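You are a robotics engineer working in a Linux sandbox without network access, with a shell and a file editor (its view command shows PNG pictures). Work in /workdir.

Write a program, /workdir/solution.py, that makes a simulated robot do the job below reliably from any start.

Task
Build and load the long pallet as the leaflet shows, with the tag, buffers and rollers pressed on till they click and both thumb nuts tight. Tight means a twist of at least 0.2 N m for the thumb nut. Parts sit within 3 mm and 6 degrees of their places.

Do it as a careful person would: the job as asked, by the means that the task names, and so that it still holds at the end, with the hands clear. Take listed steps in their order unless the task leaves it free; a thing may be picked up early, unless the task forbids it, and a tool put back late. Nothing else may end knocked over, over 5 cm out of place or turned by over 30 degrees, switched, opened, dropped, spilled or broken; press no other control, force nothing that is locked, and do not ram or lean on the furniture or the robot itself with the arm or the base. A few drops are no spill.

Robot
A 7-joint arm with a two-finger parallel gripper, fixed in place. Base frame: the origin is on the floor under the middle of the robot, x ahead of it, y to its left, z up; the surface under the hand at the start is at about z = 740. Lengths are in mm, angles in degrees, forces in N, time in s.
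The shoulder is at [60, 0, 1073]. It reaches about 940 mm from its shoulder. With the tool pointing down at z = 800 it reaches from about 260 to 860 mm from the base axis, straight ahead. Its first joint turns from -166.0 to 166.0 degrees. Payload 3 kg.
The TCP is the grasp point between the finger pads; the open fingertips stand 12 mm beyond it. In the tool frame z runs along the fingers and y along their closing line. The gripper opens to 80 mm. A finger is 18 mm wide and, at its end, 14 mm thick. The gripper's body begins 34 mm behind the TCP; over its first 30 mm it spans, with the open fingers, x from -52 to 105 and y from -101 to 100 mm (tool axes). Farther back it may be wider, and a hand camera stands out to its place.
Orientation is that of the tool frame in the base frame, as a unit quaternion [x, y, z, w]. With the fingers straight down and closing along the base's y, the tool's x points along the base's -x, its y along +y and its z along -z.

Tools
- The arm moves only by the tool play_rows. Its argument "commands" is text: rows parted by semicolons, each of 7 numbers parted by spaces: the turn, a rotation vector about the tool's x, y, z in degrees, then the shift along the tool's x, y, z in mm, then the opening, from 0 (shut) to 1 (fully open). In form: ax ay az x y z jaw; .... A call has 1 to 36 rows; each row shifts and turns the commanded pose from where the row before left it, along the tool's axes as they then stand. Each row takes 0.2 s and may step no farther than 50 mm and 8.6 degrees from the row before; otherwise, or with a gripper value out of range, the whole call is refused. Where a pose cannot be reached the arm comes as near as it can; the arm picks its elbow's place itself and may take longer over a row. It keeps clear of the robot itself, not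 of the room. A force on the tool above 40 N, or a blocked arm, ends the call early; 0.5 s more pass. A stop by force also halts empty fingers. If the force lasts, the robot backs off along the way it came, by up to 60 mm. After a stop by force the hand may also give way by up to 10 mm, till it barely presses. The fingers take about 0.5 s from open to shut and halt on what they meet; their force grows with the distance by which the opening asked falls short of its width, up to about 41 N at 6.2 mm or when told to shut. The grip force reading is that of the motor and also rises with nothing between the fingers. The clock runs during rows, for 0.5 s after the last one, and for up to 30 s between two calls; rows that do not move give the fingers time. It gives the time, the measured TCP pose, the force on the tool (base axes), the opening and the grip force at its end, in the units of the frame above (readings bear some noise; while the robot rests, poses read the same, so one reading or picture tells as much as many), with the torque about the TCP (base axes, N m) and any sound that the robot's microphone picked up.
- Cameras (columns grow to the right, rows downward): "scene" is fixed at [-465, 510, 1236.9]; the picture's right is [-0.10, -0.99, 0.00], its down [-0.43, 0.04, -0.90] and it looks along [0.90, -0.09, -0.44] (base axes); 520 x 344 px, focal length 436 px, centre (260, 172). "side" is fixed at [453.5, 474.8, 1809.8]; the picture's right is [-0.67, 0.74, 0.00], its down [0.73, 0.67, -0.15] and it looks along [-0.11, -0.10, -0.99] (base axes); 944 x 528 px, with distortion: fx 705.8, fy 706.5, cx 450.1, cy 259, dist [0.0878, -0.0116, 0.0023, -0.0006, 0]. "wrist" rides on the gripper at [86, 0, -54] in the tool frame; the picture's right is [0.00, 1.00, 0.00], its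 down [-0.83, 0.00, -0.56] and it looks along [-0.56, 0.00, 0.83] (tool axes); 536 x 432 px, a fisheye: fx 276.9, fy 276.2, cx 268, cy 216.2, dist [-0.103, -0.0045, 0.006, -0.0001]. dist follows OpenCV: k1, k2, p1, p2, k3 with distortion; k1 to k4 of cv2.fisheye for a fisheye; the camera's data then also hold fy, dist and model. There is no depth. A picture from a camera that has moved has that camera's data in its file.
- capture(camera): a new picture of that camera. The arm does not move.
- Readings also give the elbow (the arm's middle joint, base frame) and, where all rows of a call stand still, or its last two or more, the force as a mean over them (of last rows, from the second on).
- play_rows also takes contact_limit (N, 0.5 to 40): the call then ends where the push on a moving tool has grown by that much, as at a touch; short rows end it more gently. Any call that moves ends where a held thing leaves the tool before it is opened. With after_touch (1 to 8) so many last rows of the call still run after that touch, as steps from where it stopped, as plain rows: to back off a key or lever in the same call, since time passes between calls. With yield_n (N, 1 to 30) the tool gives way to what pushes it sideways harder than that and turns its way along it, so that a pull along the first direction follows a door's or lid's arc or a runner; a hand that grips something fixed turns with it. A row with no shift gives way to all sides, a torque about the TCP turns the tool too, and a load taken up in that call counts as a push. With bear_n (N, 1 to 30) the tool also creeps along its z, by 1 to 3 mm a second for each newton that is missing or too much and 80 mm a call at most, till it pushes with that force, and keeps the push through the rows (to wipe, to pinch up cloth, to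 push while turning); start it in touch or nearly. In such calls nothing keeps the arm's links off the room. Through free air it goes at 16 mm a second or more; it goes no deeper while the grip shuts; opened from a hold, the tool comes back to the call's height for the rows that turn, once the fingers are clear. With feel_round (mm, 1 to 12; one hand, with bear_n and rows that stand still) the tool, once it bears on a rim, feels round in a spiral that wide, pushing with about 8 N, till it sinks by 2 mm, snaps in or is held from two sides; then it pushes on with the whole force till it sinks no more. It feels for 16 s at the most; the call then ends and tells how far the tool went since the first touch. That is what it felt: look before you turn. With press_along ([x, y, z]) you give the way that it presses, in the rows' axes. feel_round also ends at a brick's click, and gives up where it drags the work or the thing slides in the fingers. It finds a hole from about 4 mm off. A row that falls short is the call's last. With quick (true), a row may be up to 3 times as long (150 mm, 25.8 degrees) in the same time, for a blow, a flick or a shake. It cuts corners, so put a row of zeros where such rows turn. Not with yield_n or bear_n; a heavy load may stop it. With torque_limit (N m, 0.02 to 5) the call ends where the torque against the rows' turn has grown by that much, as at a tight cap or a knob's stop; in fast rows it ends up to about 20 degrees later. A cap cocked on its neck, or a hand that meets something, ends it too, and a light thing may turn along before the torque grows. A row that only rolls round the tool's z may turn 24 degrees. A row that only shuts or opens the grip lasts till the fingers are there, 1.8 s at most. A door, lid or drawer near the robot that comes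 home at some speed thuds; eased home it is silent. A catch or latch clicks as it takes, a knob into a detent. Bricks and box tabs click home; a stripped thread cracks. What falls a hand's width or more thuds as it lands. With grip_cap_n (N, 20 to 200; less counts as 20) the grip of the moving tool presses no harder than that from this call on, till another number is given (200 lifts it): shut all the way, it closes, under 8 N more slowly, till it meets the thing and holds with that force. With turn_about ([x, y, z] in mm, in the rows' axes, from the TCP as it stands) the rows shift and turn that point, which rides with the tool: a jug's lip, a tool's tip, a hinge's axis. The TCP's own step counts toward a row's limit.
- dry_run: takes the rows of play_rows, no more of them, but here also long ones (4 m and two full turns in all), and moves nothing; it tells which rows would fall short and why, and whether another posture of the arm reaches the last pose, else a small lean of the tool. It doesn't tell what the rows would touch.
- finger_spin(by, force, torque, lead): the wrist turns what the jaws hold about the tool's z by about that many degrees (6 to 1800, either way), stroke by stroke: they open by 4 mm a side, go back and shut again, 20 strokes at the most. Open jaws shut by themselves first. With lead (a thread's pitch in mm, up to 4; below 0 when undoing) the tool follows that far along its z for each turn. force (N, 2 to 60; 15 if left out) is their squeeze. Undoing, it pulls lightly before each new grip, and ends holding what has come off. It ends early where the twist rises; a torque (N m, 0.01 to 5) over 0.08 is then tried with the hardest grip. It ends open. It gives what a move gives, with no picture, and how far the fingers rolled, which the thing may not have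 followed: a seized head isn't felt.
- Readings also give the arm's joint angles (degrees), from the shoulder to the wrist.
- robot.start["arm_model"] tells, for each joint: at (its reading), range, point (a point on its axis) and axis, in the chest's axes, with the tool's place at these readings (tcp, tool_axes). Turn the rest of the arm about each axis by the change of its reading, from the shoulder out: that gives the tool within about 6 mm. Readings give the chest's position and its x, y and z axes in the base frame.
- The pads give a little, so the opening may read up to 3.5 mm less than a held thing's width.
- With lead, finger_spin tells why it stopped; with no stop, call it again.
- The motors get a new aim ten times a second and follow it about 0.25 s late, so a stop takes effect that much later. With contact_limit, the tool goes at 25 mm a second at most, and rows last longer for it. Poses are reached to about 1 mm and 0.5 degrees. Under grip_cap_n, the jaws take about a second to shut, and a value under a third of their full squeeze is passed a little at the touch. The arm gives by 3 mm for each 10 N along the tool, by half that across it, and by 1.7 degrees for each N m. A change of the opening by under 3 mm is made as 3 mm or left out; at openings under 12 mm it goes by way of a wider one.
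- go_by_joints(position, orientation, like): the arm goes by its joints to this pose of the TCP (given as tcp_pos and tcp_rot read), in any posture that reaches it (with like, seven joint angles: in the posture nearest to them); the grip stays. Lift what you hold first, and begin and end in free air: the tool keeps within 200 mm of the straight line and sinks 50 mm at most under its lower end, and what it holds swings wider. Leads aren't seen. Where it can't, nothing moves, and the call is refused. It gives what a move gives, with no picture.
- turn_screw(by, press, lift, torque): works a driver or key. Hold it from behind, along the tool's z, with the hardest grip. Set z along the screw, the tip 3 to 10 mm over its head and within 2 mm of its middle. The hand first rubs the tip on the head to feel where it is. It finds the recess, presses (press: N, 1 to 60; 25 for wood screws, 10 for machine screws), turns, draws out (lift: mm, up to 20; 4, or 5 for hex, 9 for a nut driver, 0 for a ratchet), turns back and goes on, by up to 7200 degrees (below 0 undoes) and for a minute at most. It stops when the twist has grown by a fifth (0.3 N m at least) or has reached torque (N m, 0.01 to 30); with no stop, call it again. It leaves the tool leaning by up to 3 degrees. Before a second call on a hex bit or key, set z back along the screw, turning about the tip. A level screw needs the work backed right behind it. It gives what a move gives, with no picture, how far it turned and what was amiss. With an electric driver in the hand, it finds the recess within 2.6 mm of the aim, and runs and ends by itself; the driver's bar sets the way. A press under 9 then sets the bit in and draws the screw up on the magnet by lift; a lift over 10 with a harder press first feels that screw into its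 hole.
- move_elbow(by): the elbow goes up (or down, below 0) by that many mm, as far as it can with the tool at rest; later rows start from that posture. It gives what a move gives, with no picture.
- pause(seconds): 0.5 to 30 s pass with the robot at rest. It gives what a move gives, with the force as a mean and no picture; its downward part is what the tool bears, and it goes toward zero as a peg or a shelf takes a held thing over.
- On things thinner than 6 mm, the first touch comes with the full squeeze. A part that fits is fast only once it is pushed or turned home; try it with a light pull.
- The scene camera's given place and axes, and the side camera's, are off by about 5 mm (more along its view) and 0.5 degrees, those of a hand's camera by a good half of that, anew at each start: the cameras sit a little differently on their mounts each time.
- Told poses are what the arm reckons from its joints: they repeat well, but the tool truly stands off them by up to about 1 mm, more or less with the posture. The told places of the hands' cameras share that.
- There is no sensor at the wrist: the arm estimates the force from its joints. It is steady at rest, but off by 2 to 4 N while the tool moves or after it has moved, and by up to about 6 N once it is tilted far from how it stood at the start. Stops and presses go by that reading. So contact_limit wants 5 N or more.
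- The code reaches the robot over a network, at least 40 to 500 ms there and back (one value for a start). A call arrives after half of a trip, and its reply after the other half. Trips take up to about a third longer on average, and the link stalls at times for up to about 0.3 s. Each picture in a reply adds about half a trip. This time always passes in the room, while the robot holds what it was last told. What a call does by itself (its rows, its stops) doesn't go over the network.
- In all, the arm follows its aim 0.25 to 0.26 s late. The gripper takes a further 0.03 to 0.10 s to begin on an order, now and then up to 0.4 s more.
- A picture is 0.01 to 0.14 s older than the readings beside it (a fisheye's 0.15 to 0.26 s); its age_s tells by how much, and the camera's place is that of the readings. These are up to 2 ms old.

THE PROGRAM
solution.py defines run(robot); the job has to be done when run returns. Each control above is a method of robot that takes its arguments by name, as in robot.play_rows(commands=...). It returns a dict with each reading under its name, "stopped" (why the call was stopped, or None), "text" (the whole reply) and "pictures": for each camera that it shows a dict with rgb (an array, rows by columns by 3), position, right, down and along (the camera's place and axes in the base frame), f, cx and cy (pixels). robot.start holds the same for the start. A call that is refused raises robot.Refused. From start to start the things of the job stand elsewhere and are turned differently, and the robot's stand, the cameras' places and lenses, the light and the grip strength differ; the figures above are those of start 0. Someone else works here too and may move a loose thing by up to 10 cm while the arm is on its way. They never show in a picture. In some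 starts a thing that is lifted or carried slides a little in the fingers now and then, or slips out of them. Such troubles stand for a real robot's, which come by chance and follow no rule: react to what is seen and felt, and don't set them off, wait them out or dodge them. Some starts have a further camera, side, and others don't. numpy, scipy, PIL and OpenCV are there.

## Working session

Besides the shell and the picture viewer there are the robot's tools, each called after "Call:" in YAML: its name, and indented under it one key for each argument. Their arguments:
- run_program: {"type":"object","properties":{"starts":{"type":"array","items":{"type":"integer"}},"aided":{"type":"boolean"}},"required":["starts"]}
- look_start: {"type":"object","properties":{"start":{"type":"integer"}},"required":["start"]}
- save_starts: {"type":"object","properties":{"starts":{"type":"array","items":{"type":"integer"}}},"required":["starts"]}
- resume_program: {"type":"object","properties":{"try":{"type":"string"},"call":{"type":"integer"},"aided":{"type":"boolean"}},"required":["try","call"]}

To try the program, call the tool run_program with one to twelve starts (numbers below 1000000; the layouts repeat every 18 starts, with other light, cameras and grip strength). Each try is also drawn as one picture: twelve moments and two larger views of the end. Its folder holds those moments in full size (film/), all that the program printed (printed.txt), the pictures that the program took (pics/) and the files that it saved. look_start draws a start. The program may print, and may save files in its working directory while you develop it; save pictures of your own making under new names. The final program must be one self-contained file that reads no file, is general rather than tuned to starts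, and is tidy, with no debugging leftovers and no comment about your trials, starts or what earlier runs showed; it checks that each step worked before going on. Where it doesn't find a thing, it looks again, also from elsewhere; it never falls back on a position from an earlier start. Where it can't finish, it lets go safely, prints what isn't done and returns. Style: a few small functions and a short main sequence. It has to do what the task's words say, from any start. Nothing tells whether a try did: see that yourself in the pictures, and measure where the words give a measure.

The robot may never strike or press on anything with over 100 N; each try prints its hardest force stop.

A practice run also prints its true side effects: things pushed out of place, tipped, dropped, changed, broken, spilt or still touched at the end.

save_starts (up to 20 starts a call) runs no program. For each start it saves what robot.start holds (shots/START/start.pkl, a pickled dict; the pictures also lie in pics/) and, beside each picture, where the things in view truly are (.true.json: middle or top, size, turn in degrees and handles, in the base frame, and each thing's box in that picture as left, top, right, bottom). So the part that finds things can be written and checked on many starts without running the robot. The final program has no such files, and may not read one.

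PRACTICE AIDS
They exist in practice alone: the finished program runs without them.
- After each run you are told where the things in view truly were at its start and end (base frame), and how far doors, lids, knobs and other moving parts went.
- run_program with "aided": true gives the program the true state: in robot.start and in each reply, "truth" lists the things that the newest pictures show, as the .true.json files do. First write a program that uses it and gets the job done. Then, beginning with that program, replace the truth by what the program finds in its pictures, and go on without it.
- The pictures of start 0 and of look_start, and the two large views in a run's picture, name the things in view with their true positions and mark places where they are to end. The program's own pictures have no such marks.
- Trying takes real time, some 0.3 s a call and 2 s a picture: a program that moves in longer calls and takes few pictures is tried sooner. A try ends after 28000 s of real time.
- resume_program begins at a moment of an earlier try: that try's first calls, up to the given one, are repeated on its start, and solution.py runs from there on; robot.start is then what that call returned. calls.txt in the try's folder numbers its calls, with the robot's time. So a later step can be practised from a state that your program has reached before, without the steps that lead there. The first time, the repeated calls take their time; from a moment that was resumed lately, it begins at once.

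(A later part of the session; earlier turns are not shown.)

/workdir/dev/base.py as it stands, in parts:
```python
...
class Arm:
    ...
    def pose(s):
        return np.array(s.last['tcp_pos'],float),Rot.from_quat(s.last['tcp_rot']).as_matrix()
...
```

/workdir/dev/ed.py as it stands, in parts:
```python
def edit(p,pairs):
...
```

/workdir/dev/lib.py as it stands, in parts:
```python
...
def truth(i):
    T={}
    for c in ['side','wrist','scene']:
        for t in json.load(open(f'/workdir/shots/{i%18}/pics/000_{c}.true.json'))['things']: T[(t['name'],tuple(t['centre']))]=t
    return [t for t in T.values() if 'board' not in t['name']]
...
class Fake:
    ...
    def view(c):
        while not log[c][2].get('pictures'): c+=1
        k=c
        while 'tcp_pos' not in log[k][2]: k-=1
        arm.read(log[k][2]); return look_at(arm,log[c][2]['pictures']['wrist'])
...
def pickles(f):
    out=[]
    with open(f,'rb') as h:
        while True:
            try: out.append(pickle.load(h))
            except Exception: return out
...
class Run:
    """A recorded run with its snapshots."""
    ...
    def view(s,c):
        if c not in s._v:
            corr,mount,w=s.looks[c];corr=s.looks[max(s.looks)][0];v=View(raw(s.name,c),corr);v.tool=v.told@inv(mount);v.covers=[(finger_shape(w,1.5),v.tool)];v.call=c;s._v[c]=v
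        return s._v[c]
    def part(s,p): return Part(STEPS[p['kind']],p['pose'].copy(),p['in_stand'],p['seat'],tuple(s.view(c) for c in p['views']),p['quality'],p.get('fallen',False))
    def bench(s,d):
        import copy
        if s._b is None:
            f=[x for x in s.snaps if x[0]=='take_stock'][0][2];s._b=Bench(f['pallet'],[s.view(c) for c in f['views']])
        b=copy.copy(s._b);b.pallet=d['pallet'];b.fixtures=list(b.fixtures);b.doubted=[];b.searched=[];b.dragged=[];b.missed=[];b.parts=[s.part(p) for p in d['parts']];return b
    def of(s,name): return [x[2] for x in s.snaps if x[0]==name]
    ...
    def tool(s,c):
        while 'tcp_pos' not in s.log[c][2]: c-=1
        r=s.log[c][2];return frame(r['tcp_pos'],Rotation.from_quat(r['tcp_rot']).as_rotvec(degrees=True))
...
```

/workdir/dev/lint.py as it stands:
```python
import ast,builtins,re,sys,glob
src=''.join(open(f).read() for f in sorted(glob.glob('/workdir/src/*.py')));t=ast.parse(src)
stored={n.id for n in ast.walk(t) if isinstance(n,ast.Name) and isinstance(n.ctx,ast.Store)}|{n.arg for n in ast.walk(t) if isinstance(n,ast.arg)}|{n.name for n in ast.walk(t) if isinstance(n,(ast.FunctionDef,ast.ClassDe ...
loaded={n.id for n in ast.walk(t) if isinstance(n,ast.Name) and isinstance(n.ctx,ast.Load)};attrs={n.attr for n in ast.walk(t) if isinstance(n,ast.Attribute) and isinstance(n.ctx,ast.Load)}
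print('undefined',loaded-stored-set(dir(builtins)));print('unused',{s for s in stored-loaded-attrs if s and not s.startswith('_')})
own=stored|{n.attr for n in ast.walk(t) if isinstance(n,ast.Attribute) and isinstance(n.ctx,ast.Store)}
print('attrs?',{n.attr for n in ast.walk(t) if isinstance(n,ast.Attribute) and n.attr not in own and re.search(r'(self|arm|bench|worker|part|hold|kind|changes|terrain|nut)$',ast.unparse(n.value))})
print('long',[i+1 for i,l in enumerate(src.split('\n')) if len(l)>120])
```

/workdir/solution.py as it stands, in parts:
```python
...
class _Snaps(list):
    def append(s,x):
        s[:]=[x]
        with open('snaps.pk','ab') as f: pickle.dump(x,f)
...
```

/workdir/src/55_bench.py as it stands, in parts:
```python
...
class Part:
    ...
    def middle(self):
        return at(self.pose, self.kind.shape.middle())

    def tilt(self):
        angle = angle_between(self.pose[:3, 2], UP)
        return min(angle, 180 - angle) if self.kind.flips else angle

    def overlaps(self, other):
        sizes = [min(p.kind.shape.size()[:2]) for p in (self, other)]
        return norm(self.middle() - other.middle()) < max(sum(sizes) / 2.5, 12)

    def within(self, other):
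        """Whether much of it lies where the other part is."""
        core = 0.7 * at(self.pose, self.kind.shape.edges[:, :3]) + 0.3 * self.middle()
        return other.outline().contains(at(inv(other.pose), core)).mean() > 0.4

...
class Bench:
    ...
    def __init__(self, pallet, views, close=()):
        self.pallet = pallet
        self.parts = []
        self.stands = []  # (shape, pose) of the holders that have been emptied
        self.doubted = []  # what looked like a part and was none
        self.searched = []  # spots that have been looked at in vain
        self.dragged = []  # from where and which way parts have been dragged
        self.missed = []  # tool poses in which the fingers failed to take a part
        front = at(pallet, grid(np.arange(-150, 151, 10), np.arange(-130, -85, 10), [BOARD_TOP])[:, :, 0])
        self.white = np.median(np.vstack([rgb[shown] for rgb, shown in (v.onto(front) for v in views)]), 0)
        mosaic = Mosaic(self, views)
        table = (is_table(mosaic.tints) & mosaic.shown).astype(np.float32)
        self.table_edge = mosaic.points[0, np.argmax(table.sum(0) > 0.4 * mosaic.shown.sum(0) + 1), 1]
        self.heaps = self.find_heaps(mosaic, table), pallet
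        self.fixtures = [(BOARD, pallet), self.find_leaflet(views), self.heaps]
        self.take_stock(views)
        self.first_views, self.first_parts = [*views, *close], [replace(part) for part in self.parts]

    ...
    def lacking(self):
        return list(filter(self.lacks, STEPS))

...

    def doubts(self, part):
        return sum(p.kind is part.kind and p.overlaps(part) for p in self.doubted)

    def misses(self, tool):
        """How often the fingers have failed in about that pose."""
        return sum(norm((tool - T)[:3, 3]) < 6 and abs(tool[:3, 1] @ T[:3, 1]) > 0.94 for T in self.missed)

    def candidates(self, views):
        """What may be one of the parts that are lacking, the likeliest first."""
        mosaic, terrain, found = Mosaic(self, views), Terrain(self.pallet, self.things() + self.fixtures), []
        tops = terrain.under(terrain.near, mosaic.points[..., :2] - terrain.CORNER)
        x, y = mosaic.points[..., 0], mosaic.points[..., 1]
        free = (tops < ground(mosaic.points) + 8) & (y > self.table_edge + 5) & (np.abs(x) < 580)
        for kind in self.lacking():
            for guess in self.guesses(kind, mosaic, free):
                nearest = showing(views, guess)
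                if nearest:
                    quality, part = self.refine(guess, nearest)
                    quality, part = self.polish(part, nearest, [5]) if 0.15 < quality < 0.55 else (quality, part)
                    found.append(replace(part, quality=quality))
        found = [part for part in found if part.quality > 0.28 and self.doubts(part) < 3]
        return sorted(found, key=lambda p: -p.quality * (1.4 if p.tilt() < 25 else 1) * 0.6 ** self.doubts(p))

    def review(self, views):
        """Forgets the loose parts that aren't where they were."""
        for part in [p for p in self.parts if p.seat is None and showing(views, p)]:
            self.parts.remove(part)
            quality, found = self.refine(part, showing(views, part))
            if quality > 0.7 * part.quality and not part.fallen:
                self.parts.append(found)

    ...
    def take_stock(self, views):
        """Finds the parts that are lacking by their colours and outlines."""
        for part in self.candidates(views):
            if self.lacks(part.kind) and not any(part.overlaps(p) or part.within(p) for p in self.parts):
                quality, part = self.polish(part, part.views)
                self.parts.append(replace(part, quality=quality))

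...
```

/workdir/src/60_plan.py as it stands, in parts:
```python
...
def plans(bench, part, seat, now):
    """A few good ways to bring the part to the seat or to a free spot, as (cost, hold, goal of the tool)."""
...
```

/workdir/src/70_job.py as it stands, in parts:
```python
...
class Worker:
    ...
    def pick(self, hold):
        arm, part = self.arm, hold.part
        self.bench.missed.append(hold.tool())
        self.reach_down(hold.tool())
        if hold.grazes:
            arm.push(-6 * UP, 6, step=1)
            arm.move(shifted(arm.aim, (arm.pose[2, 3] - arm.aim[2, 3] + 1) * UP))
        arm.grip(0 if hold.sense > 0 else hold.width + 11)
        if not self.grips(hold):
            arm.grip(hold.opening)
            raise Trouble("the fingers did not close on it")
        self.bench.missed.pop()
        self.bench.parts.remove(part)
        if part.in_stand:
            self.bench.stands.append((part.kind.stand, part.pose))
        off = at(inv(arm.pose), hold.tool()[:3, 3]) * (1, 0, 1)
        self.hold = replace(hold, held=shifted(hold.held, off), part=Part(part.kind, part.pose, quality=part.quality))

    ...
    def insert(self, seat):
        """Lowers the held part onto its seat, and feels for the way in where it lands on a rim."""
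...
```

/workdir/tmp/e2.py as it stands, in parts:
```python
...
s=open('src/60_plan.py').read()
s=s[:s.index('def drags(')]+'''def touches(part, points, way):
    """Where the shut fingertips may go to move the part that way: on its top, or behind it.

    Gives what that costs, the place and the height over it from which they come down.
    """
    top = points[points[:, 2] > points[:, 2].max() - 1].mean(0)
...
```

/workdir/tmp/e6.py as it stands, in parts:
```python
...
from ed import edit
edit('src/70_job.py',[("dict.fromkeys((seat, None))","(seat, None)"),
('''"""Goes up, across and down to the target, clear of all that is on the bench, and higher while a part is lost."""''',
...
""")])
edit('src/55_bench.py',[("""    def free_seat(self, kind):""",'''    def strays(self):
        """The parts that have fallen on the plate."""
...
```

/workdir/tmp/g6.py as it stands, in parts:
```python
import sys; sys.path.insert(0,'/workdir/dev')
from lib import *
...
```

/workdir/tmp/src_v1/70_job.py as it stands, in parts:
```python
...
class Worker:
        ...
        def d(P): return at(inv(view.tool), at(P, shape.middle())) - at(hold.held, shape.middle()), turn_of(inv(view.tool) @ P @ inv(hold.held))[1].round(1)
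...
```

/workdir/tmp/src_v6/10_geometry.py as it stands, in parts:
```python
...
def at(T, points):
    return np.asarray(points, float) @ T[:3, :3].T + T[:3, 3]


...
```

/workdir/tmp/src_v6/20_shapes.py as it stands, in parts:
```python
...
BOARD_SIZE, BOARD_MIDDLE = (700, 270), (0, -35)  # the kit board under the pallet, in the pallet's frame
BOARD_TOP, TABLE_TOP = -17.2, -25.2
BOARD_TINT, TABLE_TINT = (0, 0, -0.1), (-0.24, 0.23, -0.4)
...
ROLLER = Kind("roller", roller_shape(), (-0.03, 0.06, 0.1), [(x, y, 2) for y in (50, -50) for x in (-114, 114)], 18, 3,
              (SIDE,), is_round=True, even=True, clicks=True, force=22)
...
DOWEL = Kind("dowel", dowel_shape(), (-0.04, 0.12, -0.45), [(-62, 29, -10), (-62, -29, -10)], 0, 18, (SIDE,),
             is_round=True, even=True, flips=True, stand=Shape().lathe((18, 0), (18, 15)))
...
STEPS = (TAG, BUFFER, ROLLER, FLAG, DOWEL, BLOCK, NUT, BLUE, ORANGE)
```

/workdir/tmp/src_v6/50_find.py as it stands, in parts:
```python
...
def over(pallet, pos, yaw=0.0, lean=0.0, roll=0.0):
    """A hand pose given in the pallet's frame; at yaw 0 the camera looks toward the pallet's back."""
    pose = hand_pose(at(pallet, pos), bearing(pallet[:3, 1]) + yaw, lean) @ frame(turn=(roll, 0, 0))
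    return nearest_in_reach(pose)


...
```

View /workdir/tmp/a.png

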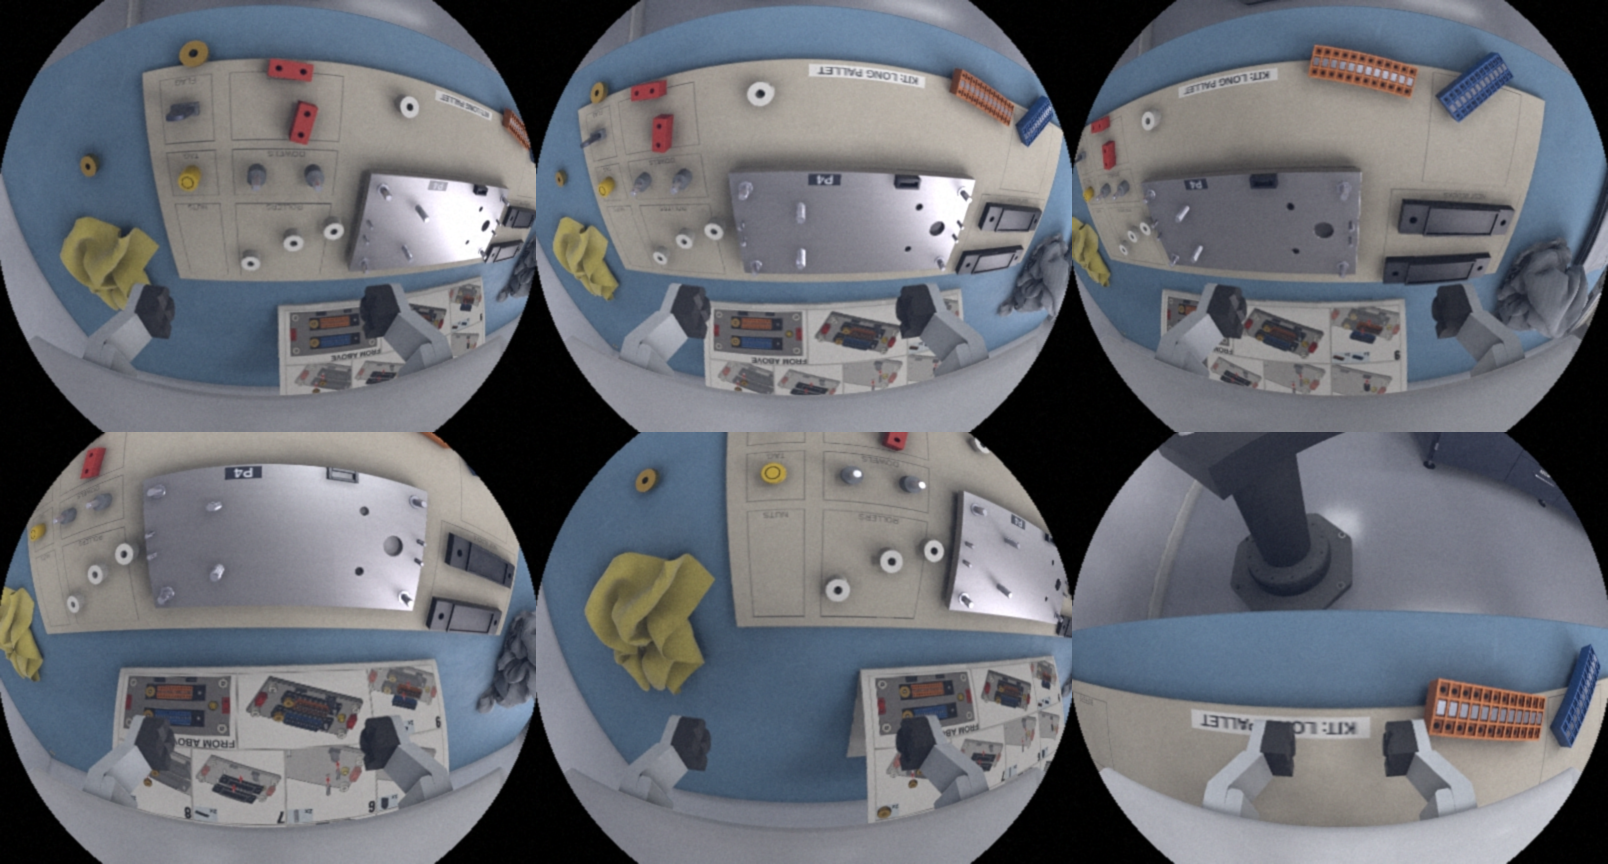

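```bash
cd /workdir; cat > tmp/e1.py <<'EOF'
import sys; sys.path.insert(0,'/workdir/dev')
from ed import edit
edit('src/20_shapes.py',[
('''BOARD_TOP, TABLE_TOP =''','''LABEL_SIZE, LABEL_MIDDLE = (120, 26), (0, -160)  # the board's white label, with a margin
BOARD_TOP, TABLE_TOP =''')])
edit('src/55_bench.py',[
('''        self.missed = []  # tool poses in which the fingers failed to take a part
''','''        self.missed = []  # holds with which the fingers failed to take a part
'''),
(('''    def doubts(self, part):''','''    def candidates(self, views):'''),'''    def doubts(self, part):
        """How often such a part has been looked for there in vain, with a failed grip counting half."""
        failures = [*self.doubted, *self.doubted, *(hold.part for hold in self.missed)]
        return sum(p.kind is part.kind and p.overlaps(part) for p in failures) / 2

    def misses(self, tool):
        """How often the fingers have failed in about that pose."""
        poses = [hold.tool() for hold in self.missed]
        return sum(norm((tool - T)[:3, 3]) < 6 and abs(tool[:3, 1] @ T[:3, 1]) > 0.94 for T in poses)

    def is_label(self, part):
        """Whether it is a roller on its side just where the board's label would pass for one."""
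        spot = at(inv(self.pallet), part.middle())[:2]
        return part.kind is ROLLER and part.tilt() > 25 and (2 * np.abs(spot - LABEL_MIDDLE) < LABEL_SIZE).all()

'''),
('''part.quality > 0.28 and self.doubts(part) < 3]''','''part.quality * 0.8 ** self.doubts(part) > 0.28 and not self.is_label(part)]'''),
('''        """Forgets the loose parts that aren't where they were."""''','''        """Forgets the loose parts that aren't where they were, or that are in doubt."""'''),
('''and not part.fallen:
                self.parts.append(found)''','''and not part.fallen and self.doubts(part) < 1:
                self.parts.append(found)'''),
])
edit('src/70_job.py',[("self.bench.missed.append(hold.tool())","self.bench.missed.append(hold)")])
EOF
python3 tmp/e1.py; grep -n -A22 'def doubts' src/55_bench.py; ./build.sh && python3 dev/lint.py; cat > tmp/g8.py <<'EOF'
import sys; sys.path.insert(0,'/workdir/dev')
from lib import *
for dd in sorted(glob.glob('/workdir/runs/02[023]_*')):
    log=pickles(dd+'/log.pk');T=[]
    for c,(n,k,r) in enumerate(log):
        for t in r.get('truth') or []:
            if 'flag' in t['name'] and abs(t['centre'][2]-785)<1.5:
                if not T or abs(T[-1][1]-t['tilt'])>1: T.append((c,t['tilt']))
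    print(dd[-3:],T[-5:],end='; ')
EOF
python3 tmp/g8.py
```

```text
349:    def doubts(self, part):
350-        """How often such a part has been looked for there in vain, with a failed grip counting half."""
351-        failures = [*self.doubted, *self.doubted, *(hold.part for hold in self.missed)]
352-        return sum(p.kind is part.kind and p.overlaps(part) for p in failures) / 2
353-
354-    def misses(self, tool):
355-        """How often the fingers have failed in about that pose."""
356-        poses = [hold.tool() for hold in self.missed]
357-        return sum(norm((tool - T)[:3, 3]) < 6 and abs(tool[:3, 1] @ T[:3, 1]) > 0.94 for T in poses)
358-
359-    def is_label(self, part):
360-        """Whether it is a roller on its side just where the board's label would pass for one."""
361-        spot = at(inv(self.pallet), part.middle())[:2]
362-        return part.kind is ROLLER and part.tilt() > 25 and (2 * np.abs(spot - LABEL_MIDDLE) < LABEL_SIZE).all()
363-
364-    def candidates(self, views):
365-        """What may be one of the parts that are lacking, the likeliest first."""
366-        mosaic, terrain, found = Mosaic(self, views), Terrain(self.pallet, self.things() + self.fixtures), []
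367-        tops = terrain.under(terrain.near, mosaic.points[..., :2] - terrain.CORNER)
368-        x, y = mosaic.points[..., 0], mosaic.points[..., 1]
369-        free = (tops < ground(mosaic.points) + 8) & (y > self.table_edge + 5) & (np.abs(x) < 580)
370-        for kind in self.lacking():
371-            for guess in self.guesses(kind, mosaic, free):
undefined set()
unused {'run'}
attrs? set()
long []
100 [(257, 0)]; t90 [(272, 0)]; t91 [(767, 6), (768, 0)]; t92 [(290, 0)]; t93 [(441, 0)]; t94 [(400, 1)]; t95 [(297, 2), (298, 0)]; t96 [(356, 0), (926, 10), (927, 0)]; t97 [(276, 0)]; t98 [(281, 0)]; t99 [(191, 0)]; 113 [(258, 5), (379, 1)]; 114 [(189, 0)]; 115 [(530, 0)]; 116 [(291, 0)]; 117 [(381, 0)]; 118 [(313, 0)]; 119 [(285, 0)]; 120 [(221, 0)]; 121 [(242, 0)]; 127 []; 129 [(369, 0)]; 130 [(50, 0)]; 131 [(52, 0), (236, 2), (237, 0)]; 132 [(48, 0)]; 133 [(42, 0)]; 134 [(48, 0)]; 135 [(112, 10), (114, 8), (200, 0), (286, 2), (287, 0)]; 
```

```bash
cd /workdir; cat > tmp/g9.py <<'EOF'
import sys; sys.path.insert(0,'/workdir/dev')
from lib import *
W={'tag':'tag','buffer':'buffer','roller':'roller','flag':'flag','dowel':'dowel','nest block':'block','thumb nut':'nut','blue strip':'strip','orange strip':'strip'}
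for dd in sorted(glob.glob('/workdir/runs/%s*'%sys.argv[1])):
    R=Run(os.path.basename(dd));d=R.of('take_stock')[0];b=R.bench(d);b.parts=[];T=truth(R.start);out=[]
    C=b.candidates([R.view(c) for c in d['views']])
    rank=lambda p:p.quality*(1.4 if p.tilt()<25 else 1)
    for k in STEPS:
        t=np.array([x['centre'][:2] for x in T if W[k.name] in x['name']]);c=[p for p in C if p.kind is k]
        dist=[norm(t-p.middle()[:2],axis=1) for p in c]
        real=sorted([max([rank(p) for p,e in zip(c,dist) if e[i]<12],default=0) for i in range(len(t))])[-len(k.seats):]
        fake=[p for p,e in zip(c,dist) if e.min()>=12 and not any(p.overlaps(q) or p.within(q) for q in C if rank(q)>rank(p))]
        if fake and rank(fake[0])>0.7*real[0] or real[0]<0.5: out.append('%s %.2f'%(k.name[:6],real[0])+(' vs %.2f at %s/%d'%(rank(fake[0]),at(inv(b.pallet),fake[0].middle())[:2].round(),fake[0].tilt()) if fake else ''))
    print(R.start,'; '.join(out),flush=True)
EOF
(python3 tmp/g9.py 024 > tmp/n1.txt 2>&1 & python3 tmp/g9.py 027 > tmp/n2.txt 2>&1; wait); cat tmp/n1.txt tmp/n2.txt | cut -c1-250
```

```text
Still running in the background as job /tmp/bash_jobs.1000/1be3cd622c09 (pid 18603).
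```

```bash
cat /tmp/bash_jobs.1000/1be3cd622c09/stdout
```

```text
136 
137 dowel 0.71 vs 0.64 at [ -24. -161.]/0
138 
139 dowel 0.71 vs 0.54 at [ -26. -159.]/89
140 flag 0.74 vs 0.52 at [-268. -173.]/90
141 
142 
143 
144 
145 dowel 0.77 vs 0.58 at [ -27. -159.]/89
146 
147 
148 dowel 0.65 vs 0.67 at [240. -57.]/0
149 roller 0.67 vs 0.52 at [   7. -164.]/0
150 roller 0.56 vs 0.43 at [128. 164.]/0; dowel 0.74 vs 0.53 at [ -27. -159.]/89
151 dowel 0.65 vs 0.50 at [ -25. -159.]/89
152 roller 0.68 vs 0.48 at [  -3. -164.]/0
153 roller 0.71 vs 0.52 at [   8. -164.]/0
154 
155 dowel 0.79 vs 0.66 at [ -24. -161.]/0
156 
157 
158 
159 
```

```bash
cd /workdir; cat > tmp/e1.py <<'EOF'
import sys; sys.path.insert(0,'/workdir/dev')
from ed import edit
edit('src/55_bench.py',[
(('''    def doubts(self, part):''','''    def misses(self, tool):'''),'''    def doubts(self, part):
        """How often such a part has been looked for there in vain, with a failed grip counting half."""
        def count(parts):
            return sum(p.kind is part.kind and p.overlaps(part) for p in parts)
        return count(self.doubted) + count(hold.part for hold in self.missed) / 2 + self.may_be_label(part)

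    def may_be_label(self, part):
        """Whether it is a pale part just where the board's label would pass for one."""
        spot = at(inv(self.pallet), part.middle())[:2]
        return part.kind in (ROLLER, DOWEL) and all(2 * np.abs(spot - LABEL_MIDDLE) < LABEL_SIZE)

'''),
(('''    def is_label(self, part):''','''    def candidates(self, views):'''),''),
(''' > 0.28 and not self.is_label(part)]''',''' > 0.28]'''),
])
EOF
python3 tmp/e1.py; sed -n '/def doubts/,/def review_seats/p' src/55_bench.py; ./build.sh && python3 dev/lint.py; cat > tmp/g10.py <<'EOF'
import sys; sys.path.insert(0,'/workdir/dev')
from lib import *
R=Run('027_start150');d=R.of('take_stock')[0];b=R.bench(d);b.parts=[]
b.take_stock([R.view(c) for c in d['views']])
print(' '.join('%s(%d,%d)%.2f'%(p.kind.name[:3],*at(inv(b.pallet),p.middle())[:2],p.quality) for p in b.parts))
p=[p for p in b.parts if p.kind is ROLLER][-1];now=over(b.pallet,(0,0,100));h=plans(b,p,ROLLER.seats[0],now)[0][1];b.missed+=[h,h];print(b.doubts(p),b.misses(h.tool()),sorted(round(c,1) for c,_,_ in plans(b,p,ROLLER.seats[0],now)))
b.review([R.view(c) for c in d['views']]);print([k.name for k in b.lacking()])
EOF
python3 tmp/g10.py
```

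```text
    def doubts(self, part):
        """How often such a part has been looked for there in vain, with a failed grip counting half."""
        def count(parts):
            return sum(p.kind is part.kind and p.overlaps(part) for p in parts)
        return count(self.doubted) + count(hold.part for hold in self.missed) / 2 + self.may_be_label(part)

    def may_be_label(self, part):
        """Whether it is a pale part just where the board's label would pass for one."""
        spot = at(inv(self.pallet), part.middle())[:2]
        return part.kind in (ROLLER, DOWEL) and all(2 * np.abs(spot - LABEL_MIDDLE) < LABEL_SIZE)

    def misses(self, tool):
        """How often the fingers have failed in about that pose."""
        poses = [hold.tool() for hold in self.missed]
        return sum(norm((tool - T)[:3, 3]) < 6 and abs(tool[:3, 1] @ T[:3, 1]) > 0.94 for T in poses)

    def candidates(self, views):
        """What may be one of the parts that are lacking, the likeliest first."""
        mosaic, terrain, found = Mosaic(self, views), Terrain(self.pallet, self.things() + self.fixtures), []
        tops = terrain.under(terrain.near, mosaic.points[..., :2] - terrain.CORNER)
        x, y = mosaic.points[..., 0], mosaic.points[..., 1]
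        free = (tops < ground(mosaic.points) + 8) & (y > self.table_edge + 5) & (np.abs(x) < 580)
        for kind in self.lacking():
            for guess in self.guesses(kind, mosaic, free):
                nearest = showing(views, guess)
                if nearest:
                    quality, part = self.refine(guess, nearest)
                    quality, part = self.polish(part, nearest, [5]) if 0.15 < quality < 0.55 else (quality, part)
                    found.append(replace(part, quality=quality))
        found = [part for part in found if part.quality * 0.8 ** self.doubts(part) > 0.28]
        return sorted(found, key=lambda p: -p.quality * (1.4 if p.tilt() < 25 else 1) * 0.6 ** self.doubts(p))

    def review(self, views):
        """Forgets the loose parts that aren't where they were, or that are in doubt."""
        for part in [p for p in self.parts if p.seat is None and showing(views, p)]:
            self.parts.remove(part)
            quality, found = self.refine(part, showing(views, part))
            if quality > 0.7 * part.quality and not part.fallen and self.doubts(part) < 1:
                self.parts.append(found)

    def review_seats(self, views):
undefined set()
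unused {'run'}
attrs? set()
long []
thu(435,-79)0.84 buf(198,-111)0.73 thu(293,-179)0.71 ora(-129,-160)0.70 blu(-238,-161)0.66 buf(210,-160)0.64 dow(185,-58)0.60 rol(249,51)0.60 fla(304,-126)0.58 rol(96,-139)0.59 tag(304,-58)0.56 nes(-240,72)0.54 dow(240,-58)0.53 nes(-249,-5)0.52 rol(201,20)0.50 rol(158,4)0.39
1.0 2 [np.float64(1.0), np.float64(1.1), np.float64(1.2), np.float64(1.3), np.float64(1.3), np.float64(1.8)]
['roller']
```

```bash
cd /workdir && ls && wc -l solution.py && python3 dev/lint.py
```

```text
__pycache__
build.sh
dev
pics
runs
shots
solution.py
src
start0
tmp
1858 solution.py
undefined set()
unused {'run'}
attrs? set()
long []
```

```bash
cd /workdir && cat build.sh && cp solution.py tmp/solution_before_028.py && ./build.sh && cmp solution.py tmp/solution_before_028.py && echo same
```

```text
#!/bin/bash
cd /workdir
cat src/*.py > solution.py
if [ -n "$1" ]; then cat dev/rec.py "$@" >> solution.py; fi
python3 -m py_compile solution.py
same
```

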